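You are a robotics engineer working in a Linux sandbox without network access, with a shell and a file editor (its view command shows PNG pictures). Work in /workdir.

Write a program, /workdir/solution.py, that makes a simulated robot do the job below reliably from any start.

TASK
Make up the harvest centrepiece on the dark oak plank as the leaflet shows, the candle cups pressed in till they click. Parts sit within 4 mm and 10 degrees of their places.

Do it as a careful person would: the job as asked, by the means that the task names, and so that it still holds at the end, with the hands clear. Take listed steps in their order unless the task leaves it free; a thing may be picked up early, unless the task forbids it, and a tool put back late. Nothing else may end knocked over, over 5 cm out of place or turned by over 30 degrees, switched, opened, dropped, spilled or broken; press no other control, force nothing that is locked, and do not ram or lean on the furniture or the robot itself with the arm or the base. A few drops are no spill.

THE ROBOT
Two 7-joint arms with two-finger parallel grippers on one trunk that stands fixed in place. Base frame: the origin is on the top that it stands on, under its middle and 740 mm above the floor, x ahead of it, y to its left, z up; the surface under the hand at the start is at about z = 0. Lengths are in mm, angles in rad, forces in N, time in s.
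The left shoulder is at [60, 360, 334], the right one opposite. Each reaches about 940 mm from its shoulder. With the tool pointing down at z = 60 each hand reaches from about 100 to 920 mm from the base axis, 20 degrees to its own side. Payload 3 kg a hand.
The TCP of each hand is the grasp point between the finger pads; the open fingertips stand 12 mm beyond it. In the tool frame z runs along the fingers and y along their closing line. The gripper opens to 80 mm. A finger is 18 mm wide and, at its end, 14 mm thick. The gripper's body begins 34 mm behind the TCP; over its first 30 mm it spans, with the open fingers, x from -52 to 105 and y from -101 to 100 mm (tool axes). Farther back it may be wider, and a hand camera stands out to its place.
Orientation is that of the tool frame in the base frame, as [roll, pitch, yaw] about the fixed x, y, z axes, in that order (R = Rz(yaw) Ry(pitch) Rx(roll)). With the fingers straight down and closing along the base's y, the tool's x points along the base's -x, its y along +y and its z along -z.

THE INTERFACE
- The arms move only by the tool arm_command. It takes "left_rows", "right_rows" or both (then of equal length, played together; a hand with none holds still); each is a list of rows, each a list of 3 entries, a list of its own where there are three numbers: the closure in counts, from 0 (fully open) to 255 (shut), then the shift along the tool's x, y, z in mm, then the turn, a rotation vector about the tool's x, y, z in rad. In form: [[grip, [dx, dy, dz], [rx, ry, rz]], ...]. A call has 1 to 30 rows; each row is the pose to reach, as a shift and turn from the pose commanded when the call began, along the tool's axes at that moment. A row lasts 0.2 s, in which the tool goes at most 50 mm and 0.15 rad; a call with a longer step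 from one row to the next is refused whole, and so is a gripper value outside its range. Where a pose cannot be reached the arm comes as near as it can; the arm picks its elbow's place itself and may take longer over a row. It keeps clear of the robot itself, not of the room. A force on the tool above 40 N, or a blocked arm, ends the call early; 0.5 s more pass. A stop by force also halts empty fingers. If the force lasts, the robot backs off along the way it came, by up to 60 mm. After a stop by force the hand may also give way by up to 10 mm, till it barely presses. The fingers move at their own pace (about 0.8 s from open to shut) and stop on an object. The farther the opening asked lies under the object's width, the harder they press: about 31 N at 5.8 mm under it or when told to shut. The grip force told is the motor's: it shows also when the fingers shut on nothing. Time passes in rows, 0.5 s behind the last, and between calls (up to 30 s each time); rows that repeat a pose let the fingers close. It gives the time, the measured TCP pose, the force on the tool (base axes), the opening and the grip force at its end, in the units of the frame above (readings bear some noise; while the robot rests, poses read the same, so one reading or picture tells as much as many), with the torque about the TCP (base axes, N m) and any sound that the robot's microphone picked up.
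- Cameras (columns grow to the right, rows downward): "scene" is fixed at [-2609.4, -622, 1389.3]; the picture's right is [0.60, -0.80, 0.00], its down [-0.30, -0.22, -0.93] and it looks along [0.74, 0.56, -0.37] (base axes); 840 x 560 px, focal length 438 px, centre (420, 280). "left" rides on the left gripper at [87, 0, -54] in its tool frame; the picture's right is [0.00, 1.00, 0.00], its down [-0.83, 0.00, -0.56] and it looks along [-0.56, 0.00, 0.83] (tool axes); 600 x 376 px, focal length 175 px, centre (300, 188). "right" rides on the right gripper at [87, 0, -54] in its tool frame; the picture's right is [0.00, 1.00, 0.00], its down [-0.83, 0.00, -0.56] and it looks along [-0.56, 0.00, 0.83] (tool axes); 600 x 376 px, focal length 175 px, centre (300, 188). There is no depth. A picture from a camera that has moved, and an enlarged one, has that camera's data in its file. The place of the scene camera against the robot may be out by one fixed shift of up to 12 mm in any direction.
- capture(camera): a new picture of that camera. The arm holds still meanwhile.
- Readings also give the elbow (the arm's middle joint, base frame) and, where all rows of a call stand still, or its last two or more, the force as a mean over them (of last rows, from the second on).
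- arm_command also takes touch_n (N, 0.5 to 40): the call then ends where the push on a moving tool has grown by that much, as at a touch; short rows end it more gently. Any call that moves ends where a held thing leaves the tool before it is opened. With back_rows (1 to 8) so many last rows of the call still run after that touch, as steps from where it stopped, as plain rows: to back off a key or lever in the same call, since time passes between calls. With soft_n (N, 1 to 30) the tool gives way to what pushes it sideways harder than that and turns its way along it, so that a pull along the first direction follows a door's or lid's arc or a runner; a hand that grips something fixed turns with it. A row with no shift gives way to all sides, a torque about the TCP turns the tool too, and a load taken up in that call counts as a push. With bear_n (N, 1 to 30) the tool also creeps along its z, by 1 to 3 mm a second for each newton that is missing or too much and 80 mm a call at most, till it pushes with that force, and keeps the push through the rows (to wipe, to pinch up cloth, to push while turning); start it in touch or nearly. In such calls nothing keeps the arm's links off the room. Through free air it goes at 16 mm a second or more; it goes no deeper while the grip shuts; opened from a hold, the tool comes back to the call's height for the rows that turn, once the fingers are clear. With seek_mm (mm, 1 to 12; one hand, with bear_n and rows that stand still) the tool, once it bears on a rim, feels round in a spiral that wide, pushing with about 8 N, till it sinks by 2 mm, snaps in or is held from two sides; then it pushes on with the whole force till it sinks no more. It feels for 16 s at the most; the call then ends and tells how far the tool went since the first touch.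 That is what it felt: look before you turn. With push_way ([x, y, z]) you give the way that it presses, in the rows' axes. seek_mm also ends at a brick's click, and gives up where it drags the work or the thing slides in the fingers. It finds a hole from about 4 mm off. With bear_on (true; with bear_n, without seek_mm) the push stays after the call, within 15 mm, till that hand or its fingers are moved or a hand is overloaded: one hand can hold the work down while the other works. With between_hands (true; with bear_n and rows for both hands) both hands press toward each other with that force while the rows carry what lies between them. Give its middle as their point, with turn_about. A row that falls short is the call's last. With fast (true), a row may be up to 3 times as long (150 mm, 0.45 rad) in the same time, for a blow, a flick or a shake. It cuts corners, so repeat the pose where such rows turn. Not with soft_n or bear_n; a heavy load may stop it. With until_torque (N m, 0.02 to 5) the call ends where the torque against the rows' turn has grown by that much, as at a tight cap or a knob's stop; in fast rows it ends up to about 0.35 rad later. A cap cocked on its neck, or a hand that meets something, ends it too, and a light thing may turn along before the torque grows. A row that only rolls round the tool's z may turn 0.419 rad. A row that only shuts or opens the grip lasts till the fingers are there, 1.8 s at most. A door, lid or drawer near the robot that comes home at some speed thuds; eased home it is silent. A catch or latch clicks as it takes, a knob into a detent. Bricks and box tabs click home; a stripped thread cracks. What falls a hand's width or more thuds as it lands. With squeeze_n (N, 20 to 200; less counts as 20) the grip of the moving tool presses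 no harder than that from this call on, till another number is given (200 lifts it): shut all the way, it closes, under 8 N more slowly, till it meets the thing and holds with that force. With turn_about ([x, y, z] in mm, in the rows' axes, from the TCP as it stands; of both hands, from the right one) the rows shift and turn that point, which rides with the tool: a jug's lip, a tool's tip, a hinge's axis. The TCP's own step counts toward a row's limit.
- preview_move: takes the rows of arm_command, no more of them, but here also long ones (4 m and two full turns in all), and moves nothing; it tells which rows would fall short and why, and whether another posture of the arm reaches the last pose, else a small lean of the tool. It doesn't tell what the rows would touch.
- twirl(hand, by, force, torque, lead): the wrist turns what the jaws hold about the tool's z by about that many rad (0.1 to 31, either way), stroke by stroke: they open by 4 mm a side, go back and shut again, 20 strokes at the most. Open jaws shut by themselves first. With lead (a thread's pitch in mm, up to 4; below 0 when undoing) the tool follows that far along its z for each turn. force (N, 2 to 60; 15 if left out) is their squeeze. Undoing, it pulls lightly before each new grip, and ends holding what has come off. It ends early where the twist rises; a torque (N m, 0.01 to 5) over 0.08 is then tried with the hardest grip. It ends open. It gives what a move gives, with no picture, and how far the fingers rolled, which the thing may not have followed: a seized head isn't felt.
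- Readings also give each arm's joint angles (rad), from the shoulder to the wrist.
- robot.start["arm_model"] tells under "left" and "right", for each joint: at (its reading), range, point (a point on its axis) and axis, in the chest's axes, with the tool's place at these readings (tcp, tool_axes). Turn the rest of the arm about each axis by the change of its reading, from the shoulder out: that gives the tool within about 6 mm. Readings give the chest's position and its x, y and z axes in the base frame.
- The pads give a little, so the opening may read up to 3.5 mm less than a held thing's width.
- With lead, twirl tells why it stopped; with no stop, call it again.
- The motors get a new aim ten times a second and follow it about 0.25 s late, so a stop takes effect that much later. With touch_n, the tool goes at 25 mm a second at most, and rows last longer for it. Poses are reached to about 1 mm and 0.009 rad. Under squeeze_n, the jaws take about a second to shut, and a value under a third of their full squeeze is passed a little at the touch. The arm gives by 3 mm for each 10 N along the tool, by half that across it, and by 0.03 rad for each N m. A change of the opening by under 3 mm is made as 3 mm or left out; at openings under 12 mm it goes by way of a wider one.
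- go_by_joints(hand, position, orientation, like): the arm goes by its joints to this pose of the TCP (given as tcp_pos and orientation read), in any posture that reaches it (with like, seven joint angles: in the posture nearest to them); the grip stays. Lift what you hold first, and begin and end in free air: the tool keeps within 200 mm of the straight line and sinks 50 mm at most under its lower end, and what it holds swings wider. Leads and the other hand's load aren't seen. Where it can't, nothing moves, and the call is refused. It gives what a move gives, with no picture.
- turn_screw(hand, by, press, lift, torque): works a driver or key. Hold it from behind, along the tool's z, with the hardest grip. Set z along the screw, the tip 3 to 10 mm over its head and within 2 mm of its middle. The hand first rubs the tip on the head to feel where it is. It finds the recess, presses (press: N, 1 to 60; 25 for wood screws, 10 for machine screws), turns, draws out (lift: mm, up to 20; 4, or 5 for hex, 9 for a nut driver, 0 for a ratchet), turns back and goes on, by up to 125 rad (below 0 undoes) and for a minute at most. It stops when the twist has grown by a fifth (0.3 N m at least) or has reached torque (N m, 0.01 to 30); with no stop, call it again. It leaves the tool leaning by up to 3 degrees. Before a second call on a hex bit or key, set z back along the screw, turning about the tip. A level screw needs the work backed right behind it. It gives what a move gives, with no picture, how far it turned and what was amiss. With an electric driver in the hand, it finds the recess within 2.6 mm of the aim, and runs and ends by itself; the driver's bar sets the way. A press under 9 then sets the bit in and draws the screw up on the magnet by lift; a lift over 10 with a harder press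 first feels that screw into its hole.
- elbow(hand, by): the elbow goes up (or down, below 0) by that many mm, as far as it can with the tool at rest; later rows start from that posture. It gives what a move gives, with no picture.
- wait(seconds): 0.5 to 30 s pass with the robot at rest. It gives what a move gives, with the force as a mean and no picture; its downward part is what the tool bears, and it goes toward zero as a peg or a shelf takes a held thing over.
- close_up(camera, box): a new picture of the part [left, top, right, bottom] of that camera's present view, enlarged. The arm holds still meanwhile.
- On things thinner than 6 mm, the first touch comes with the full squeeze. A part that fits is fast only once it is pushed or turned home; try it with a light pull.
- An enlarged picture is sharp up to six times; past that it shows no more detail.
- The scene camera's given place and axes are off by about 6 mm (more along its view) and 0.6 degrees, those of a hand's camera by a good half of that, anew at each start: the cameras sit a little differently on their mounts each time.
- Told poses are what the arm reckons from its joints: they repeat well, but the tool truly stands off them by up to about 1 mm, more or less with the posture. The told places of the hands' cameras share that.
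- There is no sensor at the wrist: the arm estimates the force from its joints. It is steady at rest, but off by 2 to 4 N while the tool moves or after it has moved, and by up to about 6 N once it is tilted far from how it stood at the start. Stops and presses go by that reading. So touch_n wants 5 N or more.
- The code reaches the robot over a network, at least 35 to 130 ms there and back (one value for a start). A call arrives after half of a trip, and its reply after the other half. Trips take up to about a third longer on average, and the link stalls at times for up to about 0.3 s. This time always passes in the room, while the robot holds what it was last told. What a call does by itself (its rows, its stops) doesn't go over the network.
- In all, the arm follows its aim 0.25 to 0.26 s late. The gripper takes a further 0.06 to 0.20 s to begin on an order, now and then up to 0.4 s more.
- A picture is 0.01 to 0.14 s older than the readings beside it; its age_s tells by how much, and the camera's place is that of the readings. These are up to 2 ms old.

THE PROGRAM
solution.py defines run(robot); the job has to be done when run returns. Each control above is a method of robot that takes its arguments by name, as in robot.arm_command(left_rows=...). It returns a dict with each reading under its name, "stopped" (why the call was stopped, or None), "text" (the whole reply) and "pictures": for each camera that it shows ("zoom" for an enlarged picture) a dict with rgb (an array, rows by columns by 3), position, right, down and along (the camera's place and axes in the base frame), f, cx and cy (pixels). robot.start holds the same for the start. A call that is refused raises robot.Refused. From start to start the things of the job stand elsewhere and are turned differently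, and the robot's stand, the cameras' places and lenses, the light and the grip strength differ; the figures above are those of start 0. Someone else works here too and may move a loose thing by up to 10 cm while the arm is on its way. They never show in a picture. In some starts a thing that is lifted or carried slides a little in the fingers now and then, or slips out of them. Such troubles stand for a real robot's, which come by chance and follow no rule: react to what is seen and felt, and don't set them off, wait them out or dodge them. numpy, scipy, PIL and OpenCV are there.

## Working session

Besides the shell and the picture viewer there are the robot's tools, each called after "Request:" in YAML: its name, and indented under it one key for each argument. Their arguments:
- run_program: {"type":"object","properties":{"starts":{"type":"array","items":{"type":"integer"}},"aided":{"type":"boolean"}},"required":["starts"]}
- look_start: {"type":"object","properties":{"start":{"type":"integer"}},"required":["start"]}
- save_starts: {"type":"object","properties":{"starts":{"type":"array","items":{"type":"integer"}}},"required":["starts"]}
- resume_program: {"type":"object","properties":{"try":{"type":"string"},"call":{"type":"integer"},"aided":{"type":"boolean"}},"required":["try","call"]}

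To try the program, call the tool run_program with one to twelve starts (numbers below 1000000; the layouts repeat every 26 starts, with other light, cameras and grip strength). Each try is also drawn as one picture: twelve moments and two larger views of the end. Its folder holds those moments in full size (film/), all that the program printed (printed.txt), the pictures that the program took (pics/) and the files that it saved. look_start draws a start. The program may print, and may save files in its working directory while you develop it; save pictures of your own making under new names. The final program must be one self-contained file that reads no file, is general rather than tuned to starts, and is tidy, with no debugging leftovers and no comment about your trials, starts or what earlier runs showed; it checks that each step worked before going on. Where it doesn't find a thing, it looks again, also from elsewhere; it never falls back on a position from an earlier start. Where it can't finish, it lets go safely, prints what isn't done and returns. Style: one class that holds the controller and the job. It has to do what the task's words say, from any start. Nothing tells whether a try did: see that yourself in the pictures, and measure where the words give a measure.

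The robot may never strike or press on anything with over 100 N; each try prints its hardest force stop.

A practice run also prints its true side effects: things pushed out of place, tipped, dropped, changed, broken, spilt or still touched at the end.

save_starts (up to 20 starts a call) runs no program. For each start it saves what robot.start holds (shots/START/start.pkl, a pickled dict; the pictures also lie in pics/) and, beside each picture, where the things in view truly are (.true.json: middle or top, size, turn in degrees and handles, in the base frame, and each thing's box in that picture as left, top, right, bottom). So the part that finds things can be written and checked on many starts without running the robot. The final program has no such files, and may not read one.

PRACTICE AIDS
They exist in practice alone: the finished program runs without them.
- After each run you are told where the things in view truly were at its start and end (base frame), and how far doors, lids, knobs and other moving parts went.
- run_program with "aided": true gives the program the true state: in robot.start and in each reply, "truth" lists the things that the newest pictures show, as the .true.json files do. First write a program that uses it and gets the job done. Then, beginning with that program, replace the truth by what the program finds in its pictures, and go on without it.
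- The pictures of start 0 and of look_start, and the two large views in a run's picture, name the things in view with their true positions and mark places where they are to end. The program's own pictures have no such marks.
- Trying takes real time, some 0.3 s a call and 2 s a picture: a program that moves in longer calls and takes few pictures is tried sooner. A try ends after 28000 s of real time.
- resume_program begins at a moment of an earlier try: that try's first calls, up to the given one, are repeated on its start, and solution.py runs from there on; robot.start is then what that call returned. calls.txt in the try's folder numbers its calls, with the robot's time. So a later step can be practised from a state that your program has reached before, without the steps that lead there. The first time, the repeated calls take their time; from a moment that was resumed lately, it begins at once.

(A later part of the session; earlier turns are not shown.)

```bash
cd /workdir && cat src/60_job.py; cat truths.txt | head -80
```

```text
    # ------------------------------------------------------------ planning

    def seat(self, sort, hole):
        return upright(sort, (*on_board(self.boards["plank"], HOLES[hole])[:2], sort.seat))

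    def free_spots(self, near, without=None):
        """Roomy places on the bench, those near a point first."""
        ys = np.arange(self.span[0] + 130, self.span[1] - 130, 15)
        points = grid(np.arange(150, 640, 15), ys, 20).reshape(-1, 3)
        room = np.min([distance_to(body, points) for body in self.obstacles(without)[1:]], 0)
        worth = np.where(room > 45, np.minimum(room, 120) - 0.12 * norm(points - near, axis=1), -np.inf)
        for _ in range(5):
            if worth.max() > -np.inf:
                spot = points[worth.argmax()]
                worth[norm(points - spot, axis=1) < 150] = -np.inf
                yield spot * (1, 1, 0)

    def choose(self, holds, *stages):
        """The best hand and hold, with a move for each stage's tool poses; else None.

        The cheapest poses are checked for the whole arm, and priced anew, till the cheapest are all checked."""
        own = np.array([hold.cost for hold in holds])
        for _ in range(500):
            totals = {hand: own + sum(cheapest(ways, hand, len(holds)) for ways in stages) for hand in HANDS}
            hand = self.holder() or min(HANDS, key=lambda hand: totals[hand].min())
            number = totals[hand].argmin()
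            if totals[hand][number] > 40:
                break
            picks = [(ways, np.where(ways.number == number, ways.cost[hand], np.inf).argmin()) for ways in stages]
            unchecked = [(ways, k) for ways, k in picks if (hand, k) not in ways.checked]
            if not unchecked:
                return SimpleNamespace(hand=hand, hold=holds[number], cost=totals[hand][number],
                                       moves=[ways.checked[hand, k] for ways, k in picks])
            ways, k = unchecked[-1]
            move = self.best_posture(hand, ways.p[k] + ways.up[k], ways.R[k], -ways.up[k], 5, ways.solids)
            twins = ways.twin == ways.twin[k]
            ways.cost[hand][twins] = ways.risk[twins] + (move.cost if move else np.inf)
            ways.cost[hand][k] -= 1
            ways.checked[hand, k] = move and SimpleNamespace(**vars(move), p=ways.p[k], R=ways.R[k],
                                                             opening=ways.opening[k])
        return None

    def plan_stopover(self, sort, hole, options, stages, part=None):
        """The best plan to lay a part down so that it can be taken from there to its hole; else None."""
        seat, solids, plain = self.seat(sort, hole), self.obstacles(part), holds(sort)
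        mounting = tool_poses(plain, seat, solids, True)
        best, least = None, np.inf
        for tried, spot in enumerate(self.free_spots(seat.tip, part)):
            for rest in resting_poses(sort, spot):
                onward = self.choose(plain, tool_poses(plain, rest, solids, False, mounting), mounting)
                if onward and onward.cost < least:
                    plan = self.choose(options, *stages, tool_poses(options, rest, solids, True, *stages))
                    if plan and plan.cost + onward.cost < least:
                        best, least = plan, plan.cost + onward.cost
            if least < 12 + 4 * tried:
                break
        dbg("stopover", least, show(best))  #DBG
        return best, least

    def plan_grasp(self, part, hole):
        """The best plan to take a part to its hole, directly or by way of a stopover; else None."""
        solids, seat = self.obstacles(part), self.seat(part.sort, hole)
        best, least = None, np.inf
        for makeshift in (False, True)[:1 + (part.sort.family in ("cup", "gourd"))]:
            options = holds(part.sort, makeshift)
            taking = tool_poses(options, part, solids, False)
            if not self.choose(options, taking):
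                continue
            plan = self.choose(options, taking, tool_poses(options, seat, solids, True, taking))
            dbg("direct", show(plan))  #DBG
            if plan and plan.cost < least:
                best, least, plan.direct = plan, plan.cost, True
            if least > 13:
                plan, cost = self.plan_stopover(part.sort, hole, options, [taking], part)
                if plan and cost + 3 < least:
                    best, least, plan.direct = plan, cost + 3, False
            if least < 16:
                break
        return best

    # ------------------------------------------------------------ handling

    def go(self, posture):
        if not self.travel(posture.hand, posture.q):
            raise Setback(f"the {posture.hand} arm finds no way")

    def holder(self):
        return next((hand for hand in HANDS if self.held[hand]), None)

    def in_hand(self, hand):
        return moved(self.held[hand], *self.pose(hand))

    def check_boards(self, view):
        for name, place in self.boards.items():
            dbg("  bare", name, bare_share(view, name, place)) if bare_share(view, name, place) > 0.03 else 0  #DBG
            if bare_share(view, name, place) > 0.2:
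                raise Setback(f"the {name} is not where it was")

    def pick_up(self, part, hold, grasp):
        hand, sort, up = grasp.hand, part.sort, way_out(grasp.R)
        self.set_jaws(hand, grasp.opening, squeeze_n=20 if sort.family in ("gourd", "posy") else 30)
        self.go(grasp)
        if not self.shift(hand, grasp.p + 60 * up - self.pose(hand)[0], step=12):
            raise Setback("something is in the hand's way")
        self.check_boards(self.picture(hand, (0, 0, *PICTURE)))
        view = self.picture_of(hand, middle_of(part), 60)
        aside, fit = offset_in(view, part)
        dbg("  check", view.n, aside, fit)  #DBG
        if aside > 5 or fit < 0.1:
            raise Setback(f"the {sort.name} is not where it was")
        if not (self.home_in(hand, grasp.p + 50 * up, grasp.R, 0.6)
                and self.shift(hand, grasp.p - self.pose(hand)[0], step=2.5, touch_n=7)):
            self.shift(hand, 60 * up)
            raise Setback("something is in the fingers' way")
        self.home_in(hand, grasp.p, grasp.R, 0.8)
        self.set_jaws(hand, 0, rest=3)
        dbg("  shut", self.opening(hand), self.state[hand + "_grip_force"], self.pose(hand)[0] - grasp.p, self.force(hand))  #DBG
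        if not 0.72 * sort.width < self.opening(hand) < sort.width + 4:
            self.set_jaws(hand, grasp.opening + 6)
            self.shift(hand, 80 * up, step=12)
            raise Setback(f"the fingers missed the {sort.name}")
        self.loose = [other for other in self.loose if other is not part]
        self.held[hand] = hold
        self.shift(hand, 30 * Z, step=5)
        self.shift(hand, 60 * Z, step=12)
        self.check_hold(hand)

    def let_go(self, hand, opening):
        """Open the fingers and draw them clear; gives the part as it was left."""
        part = self.in_hand(hand)
        self.set_jaws(hand, opening, rest=2)
        self.held[hand] = None
        self.shift(hand, -45 * self.pose(hand)[1][:, 2], step=8)
        self.shift(hand, 50 * Z)
        return part

    def lay_down(self, move):
        """Lay the held part on a free place of the bench, from where it can be taken anew."""
        hand = move.hand
        self.go(move)
        if self.shift(hand, move.p + 10 * Z - self.pose(hand)[0], step=4, touch_n=7):
            self.shift(hand, -11 * Z, step=0.6, touch_n=5)
        self.check_hold(hand)
        dbg("laid", self.in_hand(hand).tip, degrees_between(self.in_hand(hand).axis, Z), self.force(hand))  #DBG
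        self.loose.append(self.let_go(hand, move.opening))

    def measure_hold(self, hand, hole):
        """With the other hand's camera, see how the part sits in the fingers, and where its hole is."""
        watcher, part = OTHER[hand], self.in_hand(hand)
        sort = part.sort
        holes = on_board(self.boards["plank"], HOLES)
        mark = min(self.free_holes(), key=lambda k: norm(holes[k] - holes[hole]))
        points = np.vstack([part.tip + np.outer((0, 8, 16, min(sort.middle, 50)), part.axis), holes[mark] + 3 * Z])
        views = self.look_around(watcher, points, 35, 2, (42, 30, 54) if sort.family == "candle" else (24, 35))
        self.check_hold(hand)
        if not views:
            raise Setback(f"no camera gets a look at the held {sort.name}")
        if len(views) < 2 or sort.family == "candle":
            views.append(self.picture_of(hand, points, 30))
        if not self.anchor(views):
            raise Setback("the plank is not where it was")
        p, R = self.pose(hand)

        def doubt(tip, axis):
            nearest = tip + axis * (axis @ (p - tip))
            return (5 * max(abs((nearest - p) @ R[:, 1]) - 2, 0) + 0.3 * norm(tip - part.tip)
                    + 0.3 * degrees_between(axis, part.axis))

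        rough, fine = (matcher(sort, views, middle_of(part), detail, self.alike(part)) for detail in (0.9, 0.25))
        found = max((refine(sort, rough, middle_of(part), turn(R[:, 1] * swing) @ part.axis, spread, 10, doubt)
                     for swing, spread in ((0, 2), (0, 6), (0.4, 4), (-0.4, 4))), key=lambda pose: pose.score)
        found = refine(sort, fine, middle_of(found), found.axis, 0.8, 14, doubt)
        self.held[hand] = seen_from(found, p, R)
        dbg("measured", sort.name, R.T @ (found.tip - part.tip), degrees_between(found.axis, part.axis), "fit", found.fit, "open", self.opening(hand), dump("hold", (slim(views), found)))  #DBG
        return norm(found.tip - part.tip), degrees_between(found.axis, Z)

    def pose_over(self, hand, hole, height):
        """The nearest tool pose that has the held part upright, its tip so high over the hole's mouth."""
        part, R = self.in_hand(hand), self.pose(hand)[1]
        R = Rotation.align_vectors([Z], [part.axis])[0].as_matrix() @ R
        tip = (*self.seat(part.sort, hole).tip[:2], part.sort.mouth + height)
        return tip - R @ self.held[hand].tip, R

    def bring_over(self, hand, hole):
        """Carry the held part to just above its hole; gives the move, or None if this hold allows none."""
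        hold = self.held[hand]
        sort, hold.cost = hold.sort, 0
        self.park(OTHER[hand])
        plan = self.choose([hold], tool_poses([hold], self.seat(sort, hole), self.obstacles(), True))
        if not plan:
            return None
        move = plan.moves[0]
        dbg("over", show(plan), move.q)  #DBG
        self.go(move)
        self.check_boards(self.picture(hand, (0, 0, *PICTURE)))
        if not self.shift(hand, Z * (sort.mouth + 22 - self.in_hand(hand).tip[2]), step=4, touch_n=7):
            self.shift(hand, 20 * Z)
        self.check_hold(hand)
        return move

    def push_home(self, hand, hole, aside):
        """Lower the part into its hole and press it home; tell whether it went in."""
        sort = self.held[hand].sort
        p, R = self.pose_over(hand, hole, 4)
        self.home_in(hand, p + aside, R)
        idle = self.force(hand)[2]
        dbg("  aligned", self.pose(hand)[0] - p - aside, self.force(hand))  #DBG
        self.shift(hand, -Z * (4 + sort.mouth - sort.seat), step=0.8, touch_n=5)
        clicked = "snap" in str(self.state.get("heard"))
        for _ in range(30):
            self.check_hold(hand)
            level, push = self.in_hand(hand).tip[2], self.force(hand)[2] - idle
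            dbg("  push", level - sort.seat, self.force(hand), self.pose(hand)[0][:2] - p[:2], clicked)  #DBG
            entered = level < sort.mouth - 5
            limit = 32 if sort is CUP else 3 if level < sort.seat + 1.5 else 14
            if clicked or push > (limit if entered else 6) or level < sort.seat - 6:
                break
            self.shift(hand, -Z * (2 if sort is CUP else 1.2), step=0.7, rest=2)
            clicked = "snap" in str(self.state.get("heard"))
        if entered:
            self.shift(hand, Z * 0.3 * max(push - 2, 0))
        else:
            self.shift(hand, Z * (22 + 0.3 * push), step=5)
        return entered

    def mount_part(self, hand, hole):
        """Put the held part into its hole and let go; tell whether this hold allowed it."""
        sort = self.held[hand].sort
        move, misses = self.bring_over(hand, hole), 0
        for _ in range(7):
            if not move:
                return False
            slide, lean = self.measure_hold(hand, hole)
            if lean > 12:
                self.shift(hand, 45 * Z)
                move = self.bring_over(hand, hole)
                continue
            self.home_in(hand, *self.pose_over(hand, hole, 20), 1.5)
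            if slide > 10:
                continue
            if self.push_home(hand, hole, rot(2, 2.1 * misses) @ X * 1.2 * (misses > 1)):
                self.let_go(hand, move.opening)
                self.placed[sort.name, hole] = self.seat(sort, hole)
                return True
            misses += 1
        self.shift(hand, 45 * Z)
        return False

    # ------------------------------------------------------------ the job

    def sits_right(self, hand, sort, hole):
        """Look whether a mounted part stands at its place; if it doesn't, it counts as loose again."""
        part = self.placed[sort.name, hole]
        points = part.tip + np.outer(np.linspace(sort.mouth - sort.seat + 5, min(sort.length, 110), 4), Z)
        self.park(OTHER[hand])
        views = self.look_around(hand, points, 45, 2, (35, 50), part)
        self.anchor(views)
        part = self.placed[sort.name, hole]
        found = refine(sort, matcher(sort, views, middle_of(part), 0.35, self.alike(part)), middle_of(part), Z, 2, 14)
        dbg("verify", sort.name, middle_of(found) - middle_of(part), degrees_between(found.axis, Z), "fit", found.fit, dump("verify", (slim(views), found)))  #DBG
        return True

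    def fetch(self, sort, hole):
        """Pick up a part of that sort, or lay it where it can be picked up better."""
        parts = [part for part in self.loose if part.sort is sort]
        if not parts:
            raise Setback(f"no {sort.name} is to be seen")
        part = min(parts, key=lambda part: norm(part.tip - self.seat(sort, hole).tip))
        self.examine(part)
        for hand in HANDS:
            self.park(hand)
        plan = self.plan_grasp(part, hole)
        if not plan:
            raise Setback(f"the fingers cannot get at the {sort.name}")
        self.pick_up(part, plan.hold, plan.moves[0])
        if not plan.direct:
            self.lay_down(plan.moves[1])

    def fit_in(self, sort, hole):
        """Get one part to its place, whatever happens on the way; tell whether it is there."""
        lost = not self.boards
        for _ in range(7):
            try:
                if lost:
                    self.take_stock()
                    lost = False
                if not self.holder():
                    self.fetch(sort, hole)
                hand = self.holder()
                if hand and not self.mount_part(hand, hole):
                    self.park(OTHER[hand])
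                    self.held[hand].cost = 0
                    plan, _ = self.plan_stopover(sort, hole, [self.held[hand]], [])
                    self.lay_down(plan.moves[0])
                elif hand and self.sits_right(hand, sort, hole):
                    return True
            except (Setback, self.robot.Refused) as trouble:
                print(f"Trying again: {trouble}.")
                dbg("SETBACK", trouble)  #DBG
                lost = True
        return False

    def make_up(self):
        for hand in HANDS:
            self.shift(hand, Z * max(400 - self.pose(hand)[0][2], 0), step=40)
        for step in STEPS:
            for sort, hole in step:
                dbg("=====", sort.name, hole, "t", self.state["time"], "cpu", time.process_time())  #DBG
                if not self.fit_in(sort, hole):
                    print(f"Not done: the {sort.name}.")
                    return
        for hand in HANDS:
            self.park(hand)
        dbg("END", self.state["time"], "cpu", time.process_time(), self.boards["plank"])  #DBG


def run(robot):
    Centrepiece(robot).make_up()
-- 0 [-2609.4, -622.0, 1389.3]
   candle cup 441 292 21 | 42 42 42 | 160 0 
   candle cup 455 -78 21 | 42 42 42 | -109 0 
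   centrepiece leaflet 643 -32 133 | 420 193 265 | -94 0 
   gourd block 325 -435 17 | 224 144 34 | -90 0 
   green gourd 222 -129 27 | 45 47 69 | -79 133 
   heather posy 460 -427 14 | 36 36 124 | 9 82 
   heather posy 474 -296 14 | 36 36 124 | -122 82 
   oak plank 310 -100 23 | 340 120 45 | -90 0 
   orange gourd 456 -191 28 | 47 47 57 | 14 0 
   short candle 283 193 63 | 21 21 110 | -104 0 
   short candle 301 265 63 | 21 21 110 | -104 0 
   striped gourd 282 -611 31 | 46 46 62 | -96 0 
   tall candle 319 338 83 | 21 21 150 | -104 0 
   white gourd 207 -531 30 | 47 46 60 | 167 0 
-- 1 [-2511.9, -574.7, 1549.1]
   candle block 325 230 17 | 216 130 34 | -90 0 
   centrepiece leaflet 630 -54 133 | 420 193 265 | -90 0 
   gourd block 325 -435 17 | 224 144 34 | -90 0 
   green gourd 302 -571 29 | 45 47 69 | -169 147 
   heather posy 204 -454 14 | 36 36 124 | -20 82 
   heather posy 552 -407 14 | 36 36 124 | -52 82 
   oak plank 292 -54 23 | 340 120 45 | -147 0 
   short candle 360 155 63 | 21 21 110 | -90 0 
   short candle 360 230 63 | 21 21 110 | -90 0 
   striped gourd 429 -250 31 | 46 46 62 | -22 0 
   tall candle 360 305 83 | 21 21 150 | -90 0 
   white gourd 438 -447 30 | 47 46 60 | -67 0 
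-- 2 [-2682.9, 163.8, 1231.6]
   candle block 351 571 17 | 216 130 34 | -78 0 
   candle cup 232 577 21 | 42 42 42 | -169 0 
   candle cup 243 679 21 | 42 42 42 | -38 0 
   candle cup 471 468 21 | 42 42 42 | -127 0 
   centrepiece leaflet 631 153 133 | 420 193 265 | -89 0 
   gourd block 325 -135 17 | 224 144 34 | -90 0 
   green gourd 182 -67 29 | 45 47 69 | 6 145 
   heather posy 104 -63 14 | 36 36 124 | 2 82 
   heather posy 438 23 14 | 36 36 124 | 54 82 
   oak plank 296 224 23 | 340 120 45 | -90 0 
   orange gourd 186 215 28 | 47 47 57 | -61 0 
   short candle 385 578 63 | 21 21 110 | -78 0 
   short candle 400 505 63 | 21 21 110 | -78 0 
   striped gourd 327 -300 31 | 46 46 62 | -155 0 
   tall candle 370 652 83 | 21 21 150 | -78 0 
   white gourd 200 -251 30 | 47 46 60 | 84 0 
-- 3 [-2937.7, -1599.2, 1270.4]
   candle cup 207 306 21 | 42 42 42 | 116 0 
   candle cup 447 100 21 | 42 42 42 | -78 0 
   centrepiece leaflet 621 -126 133 | 420 193 265 | -82 0 
   gourd block 248 -478 17 | 224 144 34 | -115 0 
   green gourd 361 -481 23 | 45 47 69 | 149 95 
   heather posy 178 -128 14 | 36 36 124 | -171 82 
   heather posy 205 -625 14 | 36 36 124 | 97 82 
   oak plank 324 -87 23 | 340 120 45 | -89 0 
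   orange gourd 428 -143 28 | 47 47 57 | 174 0 
   short candle 400 271 63 | 21 21 110 | -84 0 
   short candle 408 197 63 | 21 21 110 | -84 0 
   striped gourd 89 -482 26 | 46 46 62 | 82 144 
   tall candle 392 346 83 | 21 21 150 | -84 0 
   white gourd 373 -335 24 | 47 46 60 | -154 139 
-- 4 [-1993.5, 5284.6, 1300.1]
   candle block 294 494 17 | 216 130 34 | -92 0 
   candle cup 321 649 21 | 42 42 42 | -144 0 
   candle cup 451 558 21 | 42 42 42 | -38 0 
   candle cup 456 450 21 | 42 42 42 | -43 0 
   centrepiece leaflet 632 197 133 | 420 193 265 | -91 0 
   gourd block 325 -185 17 | 224 144 34 | -90 0 
   oak plank 309 193 23 | 340 120 45 | -134 0 
   orange gourd 376 -42 17 | 47 47 57 | 177 56 
   short candle 327 418 63 | 21 21 110 | -92 0 
   short candle 329 493 63 | 21 21 110 | -92 0 
   tall candle 332 568 83 | 21 21 150 | -92 0 
-- 5 [-2343.0, -1585.6, 1523.6]
   candle block 209 525 17 | 216 130 34 | -72 0 
   candle cup 105 627 21 | 42 42 42 | 54 0 
   candle cup 430 401 21 | 42 42 42 | 49 0 
   centrepiece leaflet 611 293 133 | 420 193 265 | -94 0 
   gourd block 325 -135 17 | 224 144 34 | -90 0 
   green gourd 158 12 29 | 45 47 69 | -40 148 
   heather posy 271 -355 14 | 36 36 124 | -106 82 
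```

```bash
cd /workdir/dev && cat off.py viz.py t_plan.py t_why.py see.py mont.py
```

```text
import os; os.environ['OMP_NUM_THREADS']='1'; os.environ['OPENBLAS_NUM_THREADS']='1'
from sol import *; from viz import *
import glob
cv2.setNumThreads(1)
SORTS={s.name:s for s in [CUP,POSY,TALL,SHORT]+GOURDS}
def load(f):
    d=pickle.load(open(f,'rb')); n=len(d['S'])//2
    tint={h:np.median(hues(d['S'][i].rgb),(1,2),keepdims=True) for h,i in (('left',n-1),('right',-1))}
    B={};paper=[]
    for t in d['T']:
        nm=t['name'].replace('oak ',''); ce=np.array(t['centre']); a=np.radians(t['yaw'])
        if nm in BOARDS: B[nm]=np.array([ce[0],ce[1],a])
        elif 'leaflet' in nm: a+=np.pi/2; d['leaflet']=np.array([ce[0]-96*np.cos(a),ce[1]-96*np.sin(a),a]); paper=leaflet_solids(d['leaflet'])
    d['B']=B
    for v in d['S']+d['C']+[v for _,vs in d['V'] for v in vs]:
        v.hues=hues(v.rgb)-tint[v.hand]; v.likeness={}; v.boards=[board_solid(*x) for x in B.items()]; v.paper=paper
        v.robot=np.vstack([link_balls(h,REST)[:6] for h in HANDS])
    return d
def draw(v,p,crop=True):
    im=v.rgb.copy(); px=project(v,part_points(p.sort,p.tip,p.axis))
    for sp,c in zip(p.sort.spans,((255,0,0),(0,255,255),(0,0,255))): cv2.polylines(im,[cv2.convexHull(np.rint(px[sp]*16).astype(np.int32))],True,c,1,cv2.LINE_AA,4)
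    if not crop: return im
    c=(px.min(0)+px.max(0))/2; r=int(min((px.max(0)-px.min(0)).max()*.6+10,400))
    return cv2.resize(cv2.getRectSubPix(im,(2*r,2*r),tuple(map(float,np.clip(c,0,(599,375))))),(200,200),interpolation=cv2.INTER_AREA)[::-1,::-1].copy()
def label(im,t): cv2.putText(im,t,(2,12),0,.42,(255,0,255),1); return im
import numpy as np, cv2
def hcat(L):
    h=max(i.shape[0] for i in L); return np.hstack([np.pad(i,((0,h-i.shape[0]),(0,3),(0,0))) for i in L])
def vcat(L):
    w=max(i.shape[1] for i in L); return np.vstack([np.pad(i,((0,3),(0,w-i.shape[1]),(0,0))) for i in L])
def tile(L,cols,s=1):
    L=[cv2.resize(np.ascontiguousarray(i if i.ndim==3 else np.dstack([i]*3)),None,fx=s,fy=s,interpolation=cv2.INTER_AREA if s<1 else cv2.INTER_LINEAR) for i in L]
    return vcat([hcat(L[i:i+cols]) for i in range(0,len(L),cols)])
def save(im,n='b'): cv2.imwrite('/workdir/v/%s.png'%n,im[...,::-1])
from off import *
import sol
from multiprocessing import Pool
sol.dbg=lambda *a:None
FITS=pickle.load(open('fits_all.pkl','rb'))
def mock():
    st={}
    for h in HANDS:
        p,R=joint_frames(h,REST)[-1]; st.update({h+'_tcp_pos':p,h+'_orientation':roll_pitch_yaw(R),h+'_joint angles':REST,h+'_opening':80.})
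    return Centrepiece(SimpleNamespace(start=st))
def desc(b): return 'NONE' if not b else '%s%.0f/l%.0f/a%.0f'%(b.hand[0].upper(),b.cost,degrees_between(b.moves[0].R[:,2],-Z),np.degrees(np.arctan2(b.hold.axis[0],-b.hold.axis[2])))
def one(f):
    d=load(f); c=mock(); c.boards=d['B']; c.leaflet=d['leaflet']; c.span=bench_span(d['S'])
    c.loose=[SimpleNamespace(sort=SORTS[p.sort.name],tip=p.tip,axis=p.axis) for p,g,_ in FITS if g==f]+[upright(s,t) for s,t in zip((TALL,SHORT,SHORT),on_board(c.boards['candle block'],CANDLE_SOCKETS))]
    o=f[5:7]; t0=time.time()
    for s,h in sum(STEPS,[]):
        seat=c.seat(s,h); part=min([p for p in c.loose if p.sort is s],key=lambda p:norm(p.tip-seat.tip))
        t1=time.time(); g=c.plan_grasp(part,h)
        if not g or not g.direct or g.cost>9: o+=' %s%.0f:%s%s(%.0fs)'%(s.name[:3],degrees_between(part.axis,Z),'' if not g or g.direct else '>',show(g),time.time()-t1)
        c.loose=[p for p in c.loose if p is not part]; c.placed[s.name,h]=seat
    return o+' %.0fs'%(time.time()-t0)
if __name__=='__main__':
    print([(s.name,len(holds(s)),degrees_between(resting_poses(s,np.zeros(3))[0].axis,Z)) for s in SORTS.values()])
    for r in Pool(2).map(one,sorted(glob.glob('data_*.pkl'))): print(r)
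from t_plan import *
def setup(n,upto):
    f='data_%d.pkl'%n; d=load(f); c=mock(); c.boards=d['B']; c.leaflet=d['leaflet']; c.span=bench_span(d['S'])
    c.loose=[SimpleNamespace(sort=SORTS[p.sort.name],tip=p.tip,axis=p.axis) for p,g,_ in FITS if g==f]+[upright(s,t) for s,t in zip((TALL,SHORT,SHORT),on_board(c.boards['candle block'],CANDLE_SOCKETS))]
    for k,(s,h) in enumerate(sum(STEPS,[])):
        seat=c.seat(s,h); part=min([p for p in c.loose if p.sort is s],key=lambda p:norm(p.tip-seat.tip))
        if k==upto: return c,part,seat,d
        c.loose=[p for p in c.loose if p is not part]; c.placed[s.name,h]=seat
if __name__=='__main__':
  import collections
  for n,k in ((12,5),(12,3),(12,8),(24,2),(24,3),(33,1),(33,9),(36,0),(44,0),(44,3),(48,3)):
    c,part,seat,d=setup(n,k); sol.dbg=lambda *a:print('   ',*a)
    cnt=collections.Counter(); bp=c.best_posture
    def spy(hand,p,R,onward=None,need=25,parked=False):
        r=bp(hand,p,R,onward,need,parked); why='ok'
        if not r:
            q=postures(hand,p,R); why='noIK'
            if len(q):
                q=q[np.argsort(awkwardness(hand,q))[:45]]; S=c.obstacles(); other=c.arm_balls(OTHER[hand],REST)
                links=link_balls(hand,q); tool=carried(c.tool_balls(hand),*joint_frames(hand,q)[-1]); mv=np.concatenate([links[:,6:],tool],1)
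                G=np.array([clearance(tool,S),clearance(links[:,6:],S),clearance(mv,MAST)-5,gap_between(mv,other)-15,gap_between(mv[:,13:],links[:,:9])-5,gap_between(tool,links[:,15:19])+15])
                b=G.min(0).argmax(); why=['tool','links','mast','other','self','wrist'][G[:,b].argmin()] if G[:,b].min()<need else 'onward'
        cnt[hand[0],'pick' if need==8 else 'place',why]+=1; return r
    c.best_posture=spy
    print(n,part.sort.name,part.tip,seat.tip,c.boards['plank'],c.leaflet); c.plan_grasp(part,[seat]); print('   ',dict(cnt))
from off import *
def rehydrate(vs):
    for v in vs: v.hues=hues(v.rgb)-v.tint; v.likeness={}
    return vs
def get(run,n):
    return pickle.load(open(glob.glob('/workdir/runs/%s/d%03d_*.pkl'%(run.replace('_','_start'),n))[0],'rb'))
if __name__=='__main__':
    L=[]
    for a in sys.argv[2:]:
        run,ns=a.split(':')
        for n in ns.split(','):
            if n[0]=='p':
                f=sorted(glob.glob('/workdir/runs/%s/pics/*zoom.png'%run.replace('_','_start')),key=lambda f:int(f.split('/')[-1].split('_')[0]))[int(n[1:])-1]; L.append(label(cv2.imread(f)[::-1,::-1,::-1].copy(),run+n))
            else:
                o=get(run,int(n))
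                if isinstance(o,list): L+=[v.rgb[::-1,::-1] for v in o]
                else: L+=[label(draw(v,o[1],False)[::-1,::-1].copy(),'%s d%s'%(run,n)) for v in o[0]]
    s=float(sys.argv[1]); save(tile(L,int(2.9/s),s))
import sys
from PIL import Image, ImageDraw
def mont(files,out,cols=3,rot=True,scale=1):
    ims=[Image.open(f).convert('RGB') for f in files]
    w,h=int(600*scale),int(376*scale)
    W=Image.new('RGB',(w*cols,h*((len(ims)+cols-1)//cols)))
    for i,(im,f) in enumerate(zip(ims,files)):
        if rot and im.size[0]==600: im=im.rotate(180)
        im=im.resize((w,h),Image.LANCZOS); ImageDraw.Draw(im).text((3,3),f.split('/')[-1][:-4],fill=(255,0,255))
        W.paste(im,(w*(i%cols),h*(i//cols)))
    W.save(out)
if __name__=='__main__':
    mont(sys.argv[4:],sys.argv[1],int(sys.argv[2]),True,float(sys.argv[3]))
```

```bash
cd /workdir && cat runs/015_start24/log.txt | cut -c1-220 | head -120; cat dev/exp3.py; cat runs/016_start24/log.txt | cut -c1-200 | head -40
```

```text
[   1] ===== candle cup 0 t 2.7 cpu 0.4
[  15] stock 1
[  43] calib 8 71 0.18 [332.19 125.21   4.72] [ 0.91 -0.84  5.65] [ 0.15 -1.99  3.34]
[  44]   anchor [(1, [0, 1, 2, 3, 4, 5, 6, 7, 8]), (2, [0, 1, 2, 3, 4, 5, 6, 7, 8]), (3, [0, 1, 2, 5, 6]), (4, [0, 1, 2, 5, 6]), (5, [0, 1, 2, 3, 4, 5, 6, 7, 8]), (6, [1, 2, 3, 4, 6, 7, 8]), (7, []), (8, [])] [-0.11 -0.1
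[  46]   socket tall candle 0.21
[  46]   socket short candle 0.68
[  46]   socket short candle 0.63
[  48]   spot heather posy [ 460. -111.   17.] [0.7  0.69 0.67] tilt 83.89 fit 0.44
[  50]   spot heather posy [ 136. -119.   17.] [0.69 0.64 0.33] tilt 87.26 fit 0.51
[  52]   spot orange gourd [208.  -7.  35.] [0.77 0.39 0.33] tilt 1.62 fit 0.75
[  54]   spot striped gourd [204. -83.  35.] [0.79 0.45 0.37] tilt 3.18 fit 0.89
[  57]   spot candle cup [456. 165.  17.] [0.82 0.82 0.72] tilt 1.21 fit 0.73
[  59]   spot candle cup [188. 169.  17.] [0.82 0.72 0.34] tilt 2.98 fit 0.75
[  61]   spot candle cup [228. 429.   8.] [0.72 0.34 0.2 ] tilt 2.55 fit 0.7
[  64]   spot green gourd [ 456. -247.   26.] [0.69 0.49 0.35] tilt 142.25 fit 0.48
[  66]   spot white gourd [ 292. -387.   35.] [0.77 0.65 0.6 ] tilt 3.85 fit 0.87
[  87] examine candle cup [455.66 164.87  29.24] [0.04 0.85 1.37] tilt 0.55 fit 0.83 2
[  91] direct L3/l1,0/a0/s0/h0.0/o18
[  94]   check 21 1.03 -1.0
[  94] SETBACK the candle cup is not where it was
[ 107] stock 3
[ 108]   anchor [(22, [0, 1, 2, 3, 4, 5, 6, 7, 8]), (23, [0, 1, 2, 3, 4, 5, 6, 7, 8]), (24, [0, 1, 2, 5, 6]), (25, [0, 1, 5, 6]), (26, [0, 1, 2, 3, 4, 5, 6, 7, 8]), (27, [1, 2, 3, 4, 6, 7, 8]), (28, []), (29, [])] [ 0.27
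[ 110]   socket tall candle 0.22
[ 110]   socket short candle 0.64
[ 110]   socket short candle 0.64
[ 112]   spot heather posy [ 136. -122.   17.] [0.7  0.68 0.68] tilt 83.37 fit 0.44
[ 115]   spot heather posy [ 460. -106.    8.] [0.68 0.63 0.16] tilt 83.29 fit 0.43
[ 117]   spot orange gourd [208. -10.  35.] [0.78 0.38 0.36] tilt 1.69 fit 0.73
[ 119]   spot striped gourd [208. -82.  44.] [0.78 0.41 0.39] tilt 3.31 fit 0.88
[ 121]   spot candle cup [484.  74.  17.] [0.82 0.82 0.75] tilt 178.37 fit 0.77
[ 123]   spot candle cup [188. 170.  17.] [0.82 0.75 0.38] tilt 4.26 fit 0.79
[ 125]   spot candle cup [228. 426.  17.] [0.75 0.32 0.24] tilt 1.37 fit 0.74
[ 128]   spot green gourd [ 456. -246.   26.] [0.7  0.55 0.36] tilt 144.53 fit 0.48
[ 130]   spot white gourd [ 292. -386.   35.] [0.76 0.63 0.6 ] tilt 5.35 fit 0.87
[ 147] examine candle cup [187.41 170.81  29.13] [0.18 0.87 0.87] tilt 0.66 fit 0.82 4
[ 151] direct R3/l1,0/a0/s0/h0.0/o18
[ 156]   check 34 0.09 0.83
[ 163]   shut 28.1 27.0 [-0.36 -0.35 -0.53] [-0.24 -0.25  0.23]
[ 166] over R2/l0/a0/s0/h0.0/o12 [ 0.86  0.65  0.31  1.65 -0.24  0.88 -2.06]
[ 187]   anchor [(36, [0, 1, 5]), (37, [0, 1, 5])] [0.28 0.24] 0.07 [-0.29 -0.03  0.03  0.16 -0.07 -0.22] max 0.09
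[ 187] measured candle cup [-1.59  0.04  0.31] 0.2 fit 0.59 open 28.1 5
[ 192]   aligned [ 0.39  0.5  -0.  ] [0.6 1.2 0.2]
[ 195]   shift right [ -0.  -0. -20.] stopped in row 13 (right hand): the force on the tool changed by as much as was asked; the commanded pose now lies on the row's line, as far along as the tool got None [-0.1  0.6  1.
[ 195]   push 12.09 [-0.1  0.6  1.3] [-0.21  0.4 ] False
[ 197]   push 11.89 [-0.77 -1.17  4.96] [-0.11  0.4 ] False
[ 199]   push 11.29 [-1.53 -2.37  7.05] [0.09 0.7 ] False
[ 211]   anchor [(38, [0, 1, 5]), (39, [0, 1, 5])] [0.02 0.02] 0.02 [ 0.28 -0.04 -0.39 -0.29  0.03  0.01] max 0.12
[ 211] measured candle cup [0.12 0.15 0.48] 0.41 fit 0.58 open 28.1 6
[ 216]   aligned [-0.21  0.37 -0.09] [-0.7  1.4  0.3]
[ 220]   shift right [ -0.  -0. -20.] stopped in row 14 (right hand): the force on the tool changed by as much as was asked; the commanded pose now lies on the row's line, as far along as the tool got None [-2.3  0.7 -0.
[ 220]   push 11.22 [-2.3  0.7 -0.2] [0.29 0.47] False
[ 221]   push 11.22 [-1.1   1.03  3.13] [-0.01  0.07] False
[ 223]   push 10.72 [-2.27 -0.6   6.11] [ 0.09 -0.03] False
[ 225]   push 7.52 [-1.99 -0.88  4.51] [0.29 0.17] False
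[ 226]   push 6.72 [-2.11 -1.73  5.84] [0.09 0.17] False
[ 228]   push 6.32 [-2.52 -3.22  8.61] [0.09 0.27] False
[ 230]   push 5.62 [-3.62 -4.68 12.13] [0.19 0.07] False
[ 232]   push 5.22 [-4.19 -6.2  15.  ] [0.19 0.17] False
[ 233]   push 4.42 [-4.53 -8.2  18.21] [0.29 0.17] False
[ 235]   shift right [-0. -0. -2.] None snap [-2.54 -7.08 15.61]
[ 235]   push 0.82 [-2.54 -7.08 15.61] [0.09 0.07] True
[ 245]   anchor [(40, [1, 5]), (41, [5])] [ 0.24 -0.32] -0.01 [-0.04  0.03  0.1  -0.07  0.11  0.15] max 0.06
[ 245] verify candle cup [ 0.23 -0.31  1.42] 4.13 fit 0.84 7
[ 245] ===== candle cup 2 t 309.7 cpu 57.21
[ 258] examine candle cup [482.79  75.04  13.62] [ 0.07  0.68 -0.79] tilt 179.88 fit 0.91 8
[ 261] SETBACK the fingers cannot get at the candle cup
[ 275] stock 9
[ 276]   anchor [(45, [1, 2, 3, 4, 5, 6, 7, 8]), (46, [1, 2, 3, 4, 5, 6, 7, 8]), (47, [1, 2, 5, 6, 7]), (48, [1, 2, 5, 6]), (49, [1, 2, 3, 4, 5, 6, 7, 8]), (50, [1, 2, 3, 4, 6, 7, 8]), (51, []), (52, [])] [-0.39 -0.44] 0
[ 277]   socket tall candle 0.13
[ 278]   socket short candle 0.67
[ 278]   socket short candle 0.63
[ 280]   spot heather posy [ 460. -110.   17.] [0.7  0.69 0.66] tilt 83.24 fit 0.43
[ 282]   spot heather posy [ 140. -118.   17.] [0.69 0.66 0.42] tilt 87.17 fit 0.44
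[ 284]   spot orange gourd [208. -10.  35.] [0.77 0.42 0.36] tilt 4.68 fit 0.75
[ 286]   spot striped gourd [208. -82.  44.] [0.78 0.43 0.43] tilt 2.89 fit 0.88
[ 289]   spot candle cup [484.  74.  17.] [0.82 0.7  0.37] tilt 178.99 fit 0.75
[ 290]   spot candle cup [228. 418.  26.] [0.7  0.37 0.3 ] tilt 2.11 fit 0.69
[ 293]   spot green gourd [ 456. -246.   26.] [0.68 0.52 0.43] tilt 142.48 fit 0.51
[ 296]   spot white gourd [ 292. -386.   35.] [0.76 0.66 0.63] tilt 5.27 fit 0.86
[ 298]   spot tall candle [432. 526.  71.] [0.6  0.41 0.39] tilt 176.32 fit 0.27
[ 318] examine candle cup [482.81  75.01  13.65] [-0.48 -0.05 -0.39] tilt 179.85 fit 0.91 10
[ 321] SETBACK the fingers cannot get at the candle cup
[ 334] stock 11
[ 336]   anchor [(56, [1, 2, 3, 4, 5, 6, 7, 8]), (57, [1, 2, 3, 4, 5, 6, 7, 8]), (58, [1, 2, 5, 6]), (59, [1, 5, 6]), (60, [1, 2, 3, 4, 5, 6, 7, 8]), (61, [1, 2, 3, 4, 6, 7, 8]), (62, []), (63, [])] [-0.61 -0.49] 0.1 [ 0
[ 337]   socket tall candle 0.26
[ 337]   socket short candle 0.68
[ 337]   socket short candle 0.58
[ 339]   spot heather posy [ 460. -106.    8.] [0.69 0.69 0.65] tilt 84.31 fit 0.43
[ 342]   spot heather posy [ 136. -118.    8.] [0.69 0.65 0.33] tilt 83.97 fit 0.46
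[ 344]   spot orange gourd [208. -10.  35.] [0.77 0.36 0.35] tilt 9.07 fit 0.75
[ 346]   spot striped gourd [208. -82.  44.] [0.79 0.41 0.38] tilt 1.71 fit 0.84
[ 348]   spot candle cup [484.  74.  17.] [0.82 0.74 0.33] tilt 178.68 fit 0.76
[ 350]   spot candle cup [228. 430.   8.] [0.74 0.33 0.21] tilt 1.42 fit 0.73
[ 353]   spot green gourd [ 456. -246.   26.] [0.7  0.4  0.39] tilt 143.29 fit 0.49
[ 355]   spot white gourd [ 292. -386.   26.] [0.76 0.64 0.61] tilt 6.2 fit 0.88
[ 375] examine candle cup [482.78  74.9   13.98] [-0.25  0.46 -0.31] tilt 179.76 fit 0.9 12
[ 378] SETBACK the fingers cannot get at the candle cup
[ 390] stock 13
[ 392]   anchor [(67, [1, 2, 3, 4, 5, 6, 7, 8]), (68, [1, 2, 3, 4, 5, 6, 7, 8]), (69, [1, 2, 5, 6]), (70, [1, 2, 5, 6]), (71, [1, 2, 3, 4, 5, 6, 7, 8]), (72, [1, 2, 3, 4, 6, 7, 8]), (73, []), (74, [])] [-0.8  -0.52] 0.19
[ 393]   socket tall candle 0.23
[ 393]   socket short candle 0.65
[ 393]   socket short candle 0.64
[ 396]   spot heather posy [ 136. -118.    8.] [0.7  0.7  0.63] tilt 84.16 fit 0.43
[ 398]   spot heather posy [ 460. -106.    8.] [0.7  0.63 0.15] tilt 83.34 fit 0.43
[ 400]   spot orange gourd [208. -10.  35.] [0.77 0.38 0.35] tilt 3.22 fit 0.74
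[ 402]   spot striped gourd [204. -82.  35.] [0.79 0.44 0.33] tilt 2.65 fit 0.88
[ 405]   spot candle cup [484.  74.  17.] [0.82 0.72 0.35] tilt 179.18 fit 0.75
[ 406]   spot candle cup [228. 430.   8.] [0.72 0.35 0.2 ] tilt 2.48 fit 0.69
[ 409]   spot green gourd [ 456. -246.   26.] [0.69 0.54 0.46] tilt 142.35 fit 0.49
[ 411]   spot white gourd [ 292. -386.   35.] [0.77 0.65 0.62] tilt 2.05 fit 0.88
[ 430] examine candle cup [482.64  74.97  13.77] [-0.51  0.44 -0.12] tilt 179.86 fit 0.91 14
[ 433] SETBACK the fingers cannot get at the candle cup
[ 445] stock 15
[ 447]   anchor [(78, [1, 2, 3, 4, 5, 6, 7, 8]), (79, [1, 2, 3, 4, 5, 6, 7, 8]), (80, [1, 2, 5, 6]), (81, [1, 2, 5, 6]), (82, [1, 2, 3, 4, 5, 6, 7, 8]), (83, [1, 2, 3, 4, 6, 7, 8]), (84, []), (85, [])] [-0.9  0.3] 0.12 [
[ 448]   socket tall candle 0.18
[ 448]   socket short candle 0.71
[ 448]   socket short candle 0.63
[ 451]   spot heather posy [ 460. -106.    8.] [0.7  0.7  0.67] tilt 84.62 fit 0.42
[ 452]   spot heather posy [ 136. -118.   17.] [0.7  0.67 0.32] tilt 87.11 fit 0.43
[ 454]   spot orange gourd [208. -10.  35.] [0.77 0.36 0.3 ] tilt 1.88 fit 0.74
def run(robot):
    c=Centrepiece(robot)
    for h in HANDS: c.shift(h,Z*(400-c.pose(h)[0][2]),step=40)
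    for h in HANDS: c.park(h)
    rng=np.random.default_rng(int(abs(robot.start['left_tcp_pos'][0])))
    def gap(h,q):
        A=np.vstack([link_balls(h,q),carried(c.tool_balls(h),*joint_frames(h,q)[-1])]); B=c.arm_balls(OTHER[h])
        D=norm(A[:,None,:3]-B[:,:3],axis=2)-A[:,3:]-B[:,3]; i,j=np.unravel_index(D.argmin(),D.shape)
        return round(D.min()),int(i),int(j),'mast',round(float(clearance(A[6:],MAST,300))),'self',round(gap_between(A[19:],A[:9]))
    h='left'
    for k in range(3):
        p=np.array([330+30*k,100-100*k,330.]); R=tool_axes(-40*k,10*k); c.travel(h,c.best_posture(h,p,R).q); p=p+(1.5,-1,-18); o=[]
        for i in range(7):
            at,ax=c.pose(h); spin=Rotation.from_matrix(R@ax.T).as_rotvec(); c.shift(h,(p-at)*(1 if i<1 or k<2 else .5),step=8,rest=1,spin=spin*(k==0)); o.append(c.pose(h)[0]-p)
        dbg('home',*o,np.degrees(spin))
    n=0
    while n<45:
        mode=n%3
        p=np.array([rng.uniform(100,350),rng.uniform(-450,-150),rng.uniform(230,300)]) if mode==0 else np.array([rng.uniform(0,150),rng.uniform(-50,200),rng.uniform(230,300)]) if mode==1 else np.array([rng.uniform(100,260),rng.uniform(200,500),rng.uniform(230,260)])
        R=tool_axes(rng.uniform(-180,180),rng.uniform(-45,30)); Q=postures(h,p,R)
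        if not len(Q): continue
        q=Q[awkwardness(Q).argmin()]; g=gap(h,q); G=[g[0],g[4],g[6]]
        if not (5<G[mode]<110 and min(G[:mode]+G[mode+1:])>110) or awkwardness(q)>5: continue
        n+=1; c.leaflet=np.array([520,0,0.])
        ok=c.travel(h,q); dbg('mode',mode,ok,g,'reached',gap(h,c.joints(h)) if not ok else '')
        if not ok and norm(c.pose(h)[0]-p)<120:
            at,ax=c.pose(h); row=[[0,(ax.T@(p-at)).tolist(),Rotation.from_matrix(ax.T@R).as_rotvec().tolist()]]
            dbg('   preview',robot.preview_move(left_rows=row)['text'][:200])
            c.shift(h,p-at,step=8,spin=Rotation.from_matrix(R@ax.T).as_rotvec()); dbg('   straight',norm(c.pose(h)[0]-p),gap(h,c.joints(h)))
            a2,x2=c.pose(h); c.shift(h,at-a2,spin=Rotation.from_matrix(ax@x2.T).as_rotvec())
[   9] home [-0.2  0.4  0. ] [-0.1  0.3  0.1] [ 1.  -0.9  0. ] [-0.1  0.2  0. ] [0.  0.1 0. ] [ 0.   0.1 -0.1] [ 0.   0.1 -0.1] [-0.09 -0.   -0.32]
[  14] home [-0.4  0.8  0.1] [-0.2 -0.1  0. ] [ 0.9 -0.1  0. ] [-0.3 -0.2  0. ] [-0.2 -0.2  0. ] [-0.2 -0.2  0. ] [-0.4  0.8 -0.1] [ 0.22 -0.15 -0.16]
[  18] home [-0.4  0.5 -0.3] [-0.4  0.5 -0.1] [ 0.2 -0.2  0. ] [ 0.2 -0.2 -0.1] [ 0.2 -0.2 -0.1] [ 0.2 -0.2 -0.1] [ 0.2 -0.2 -0.1] [-0.02  0.08 -0.01]
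[  20] mode 0 True (37, 104, 5, 'mast', 116, 'self', 267) reached 
[  26] mode 1 True (177, 77, 6, 'mast', 23, 'self', 138) reached 
[  29] mode 2 True (476, 5, 9, 'mast', 259, 'self', 23) reached 
[  32] mode 0 True (101, 102, 5, 'mast', 119, 'self', 401) reached 
[  36] mode 1 True (124, 23, 10, 'mast', 8, 'self', 247) reached 
[  38] mode 2 True (453, 11, 11, 'mast', 237, 'self', 56) reached 
[  40] mode 0 True (6, 78, 5, 'mast', 118, 'self', 331) reached 
[  42] mode 1 True (181, 43, 5, 'mast', 66, 'self', 161) reached 
[  45] mode 2 True (339, 18, 10, 'mast', 149, 'self', 88) reached 
[  48] mode 0 True (33, 104, 5, 'mast', 111, 'self', 371) reached 
[  52] mode 1 True (203, 69, 5, 'mast', 39, 'self', 129) reached 
[  53] mode 2 True (424, 18, 11, 'mast', 244, 'self', 51) reached 
[  55] mode 0 True (69, 108, 5, 'mast', 172, 'self', 351) reached 
[  59] mode 1 True (211, 86, 6, 'mast', 17, 'self', 113) reached 
[  61] mode 2 True (388, 11, 11, 'mast', 186, 'self', 90) reached 
[  64] mode 0 True (52, 77, 5, 'mast', 141, 'self', 355) reached 
[  66] mode 1 True (113, 69, 5, 'mast', 80, 'self', 237) reached 
[  69] mode 2 True (476, 5, 9, 'mast', 246, 'self', 84) reached 
[  73] mode 0 True (101, 43, 5, 'mast', 185, 'self', 360) reached 
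[  76] mode 1 True (250, 23, 11, 'mast', 75, 'self', 133) reached 
[  79] mode 2 True (416, 18, 11, 'mast', 226, 'self', 69) reached 
[  81] mode 0 True (53, 103, 5, 'mast', 132, 'self', 333) reached 
[  85] mode 1 True (242, 23, 10, 'mast', 45, 'self', 130) reached 
[  87] mode 2 True (324, 20, 10, 'mast', 149, 'self', 57) reached 
[  88] mode 0 True (81, 108, 5, 'mast', 155, 'self', 300) reached 
[  91] mode 1 True (262, 23, 11, 'mast', 41, 'self', 118) reached 
[  93] mode 2 True (406, 23, 11, 'mast', 232, 'self', 33) reached 
[  95] mode 0 True (39, 87, 5, 'mast', 129, 'self', 371) reached 
[  97] mode 1 True (200, 77, 5, 'mast', 41, 'self', 153) reached 
[  99] mode 2 True (433, 18, 11, 'mast', 234, 'self', 54) reached 
[ 102] mode 0 True (92, 59, 5, 'mast', 209, 'self', 293) reached 
[ 105] mode 1 True (188, 104, 5, 'mast', 28, 'self', 170) reached 
[ 106] mode 2 True (480, 5, 9, 'mast', 277, 'self', 59) reached 
[ 110] mode 0 True (46, 101, 5, 'mast', 177, 'self', 349) reached 
[ 113] mode 1 True (201, 78, 6, 'mast', 24, 'self', 147) reached 
[ 113] mode 2 True (367, 18, 11, 'mast', 217, 'self', 91) reached 
[ 115] mode 0 True (47, 108, 5, 'mast', 127, 'self', 385) reached 
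```

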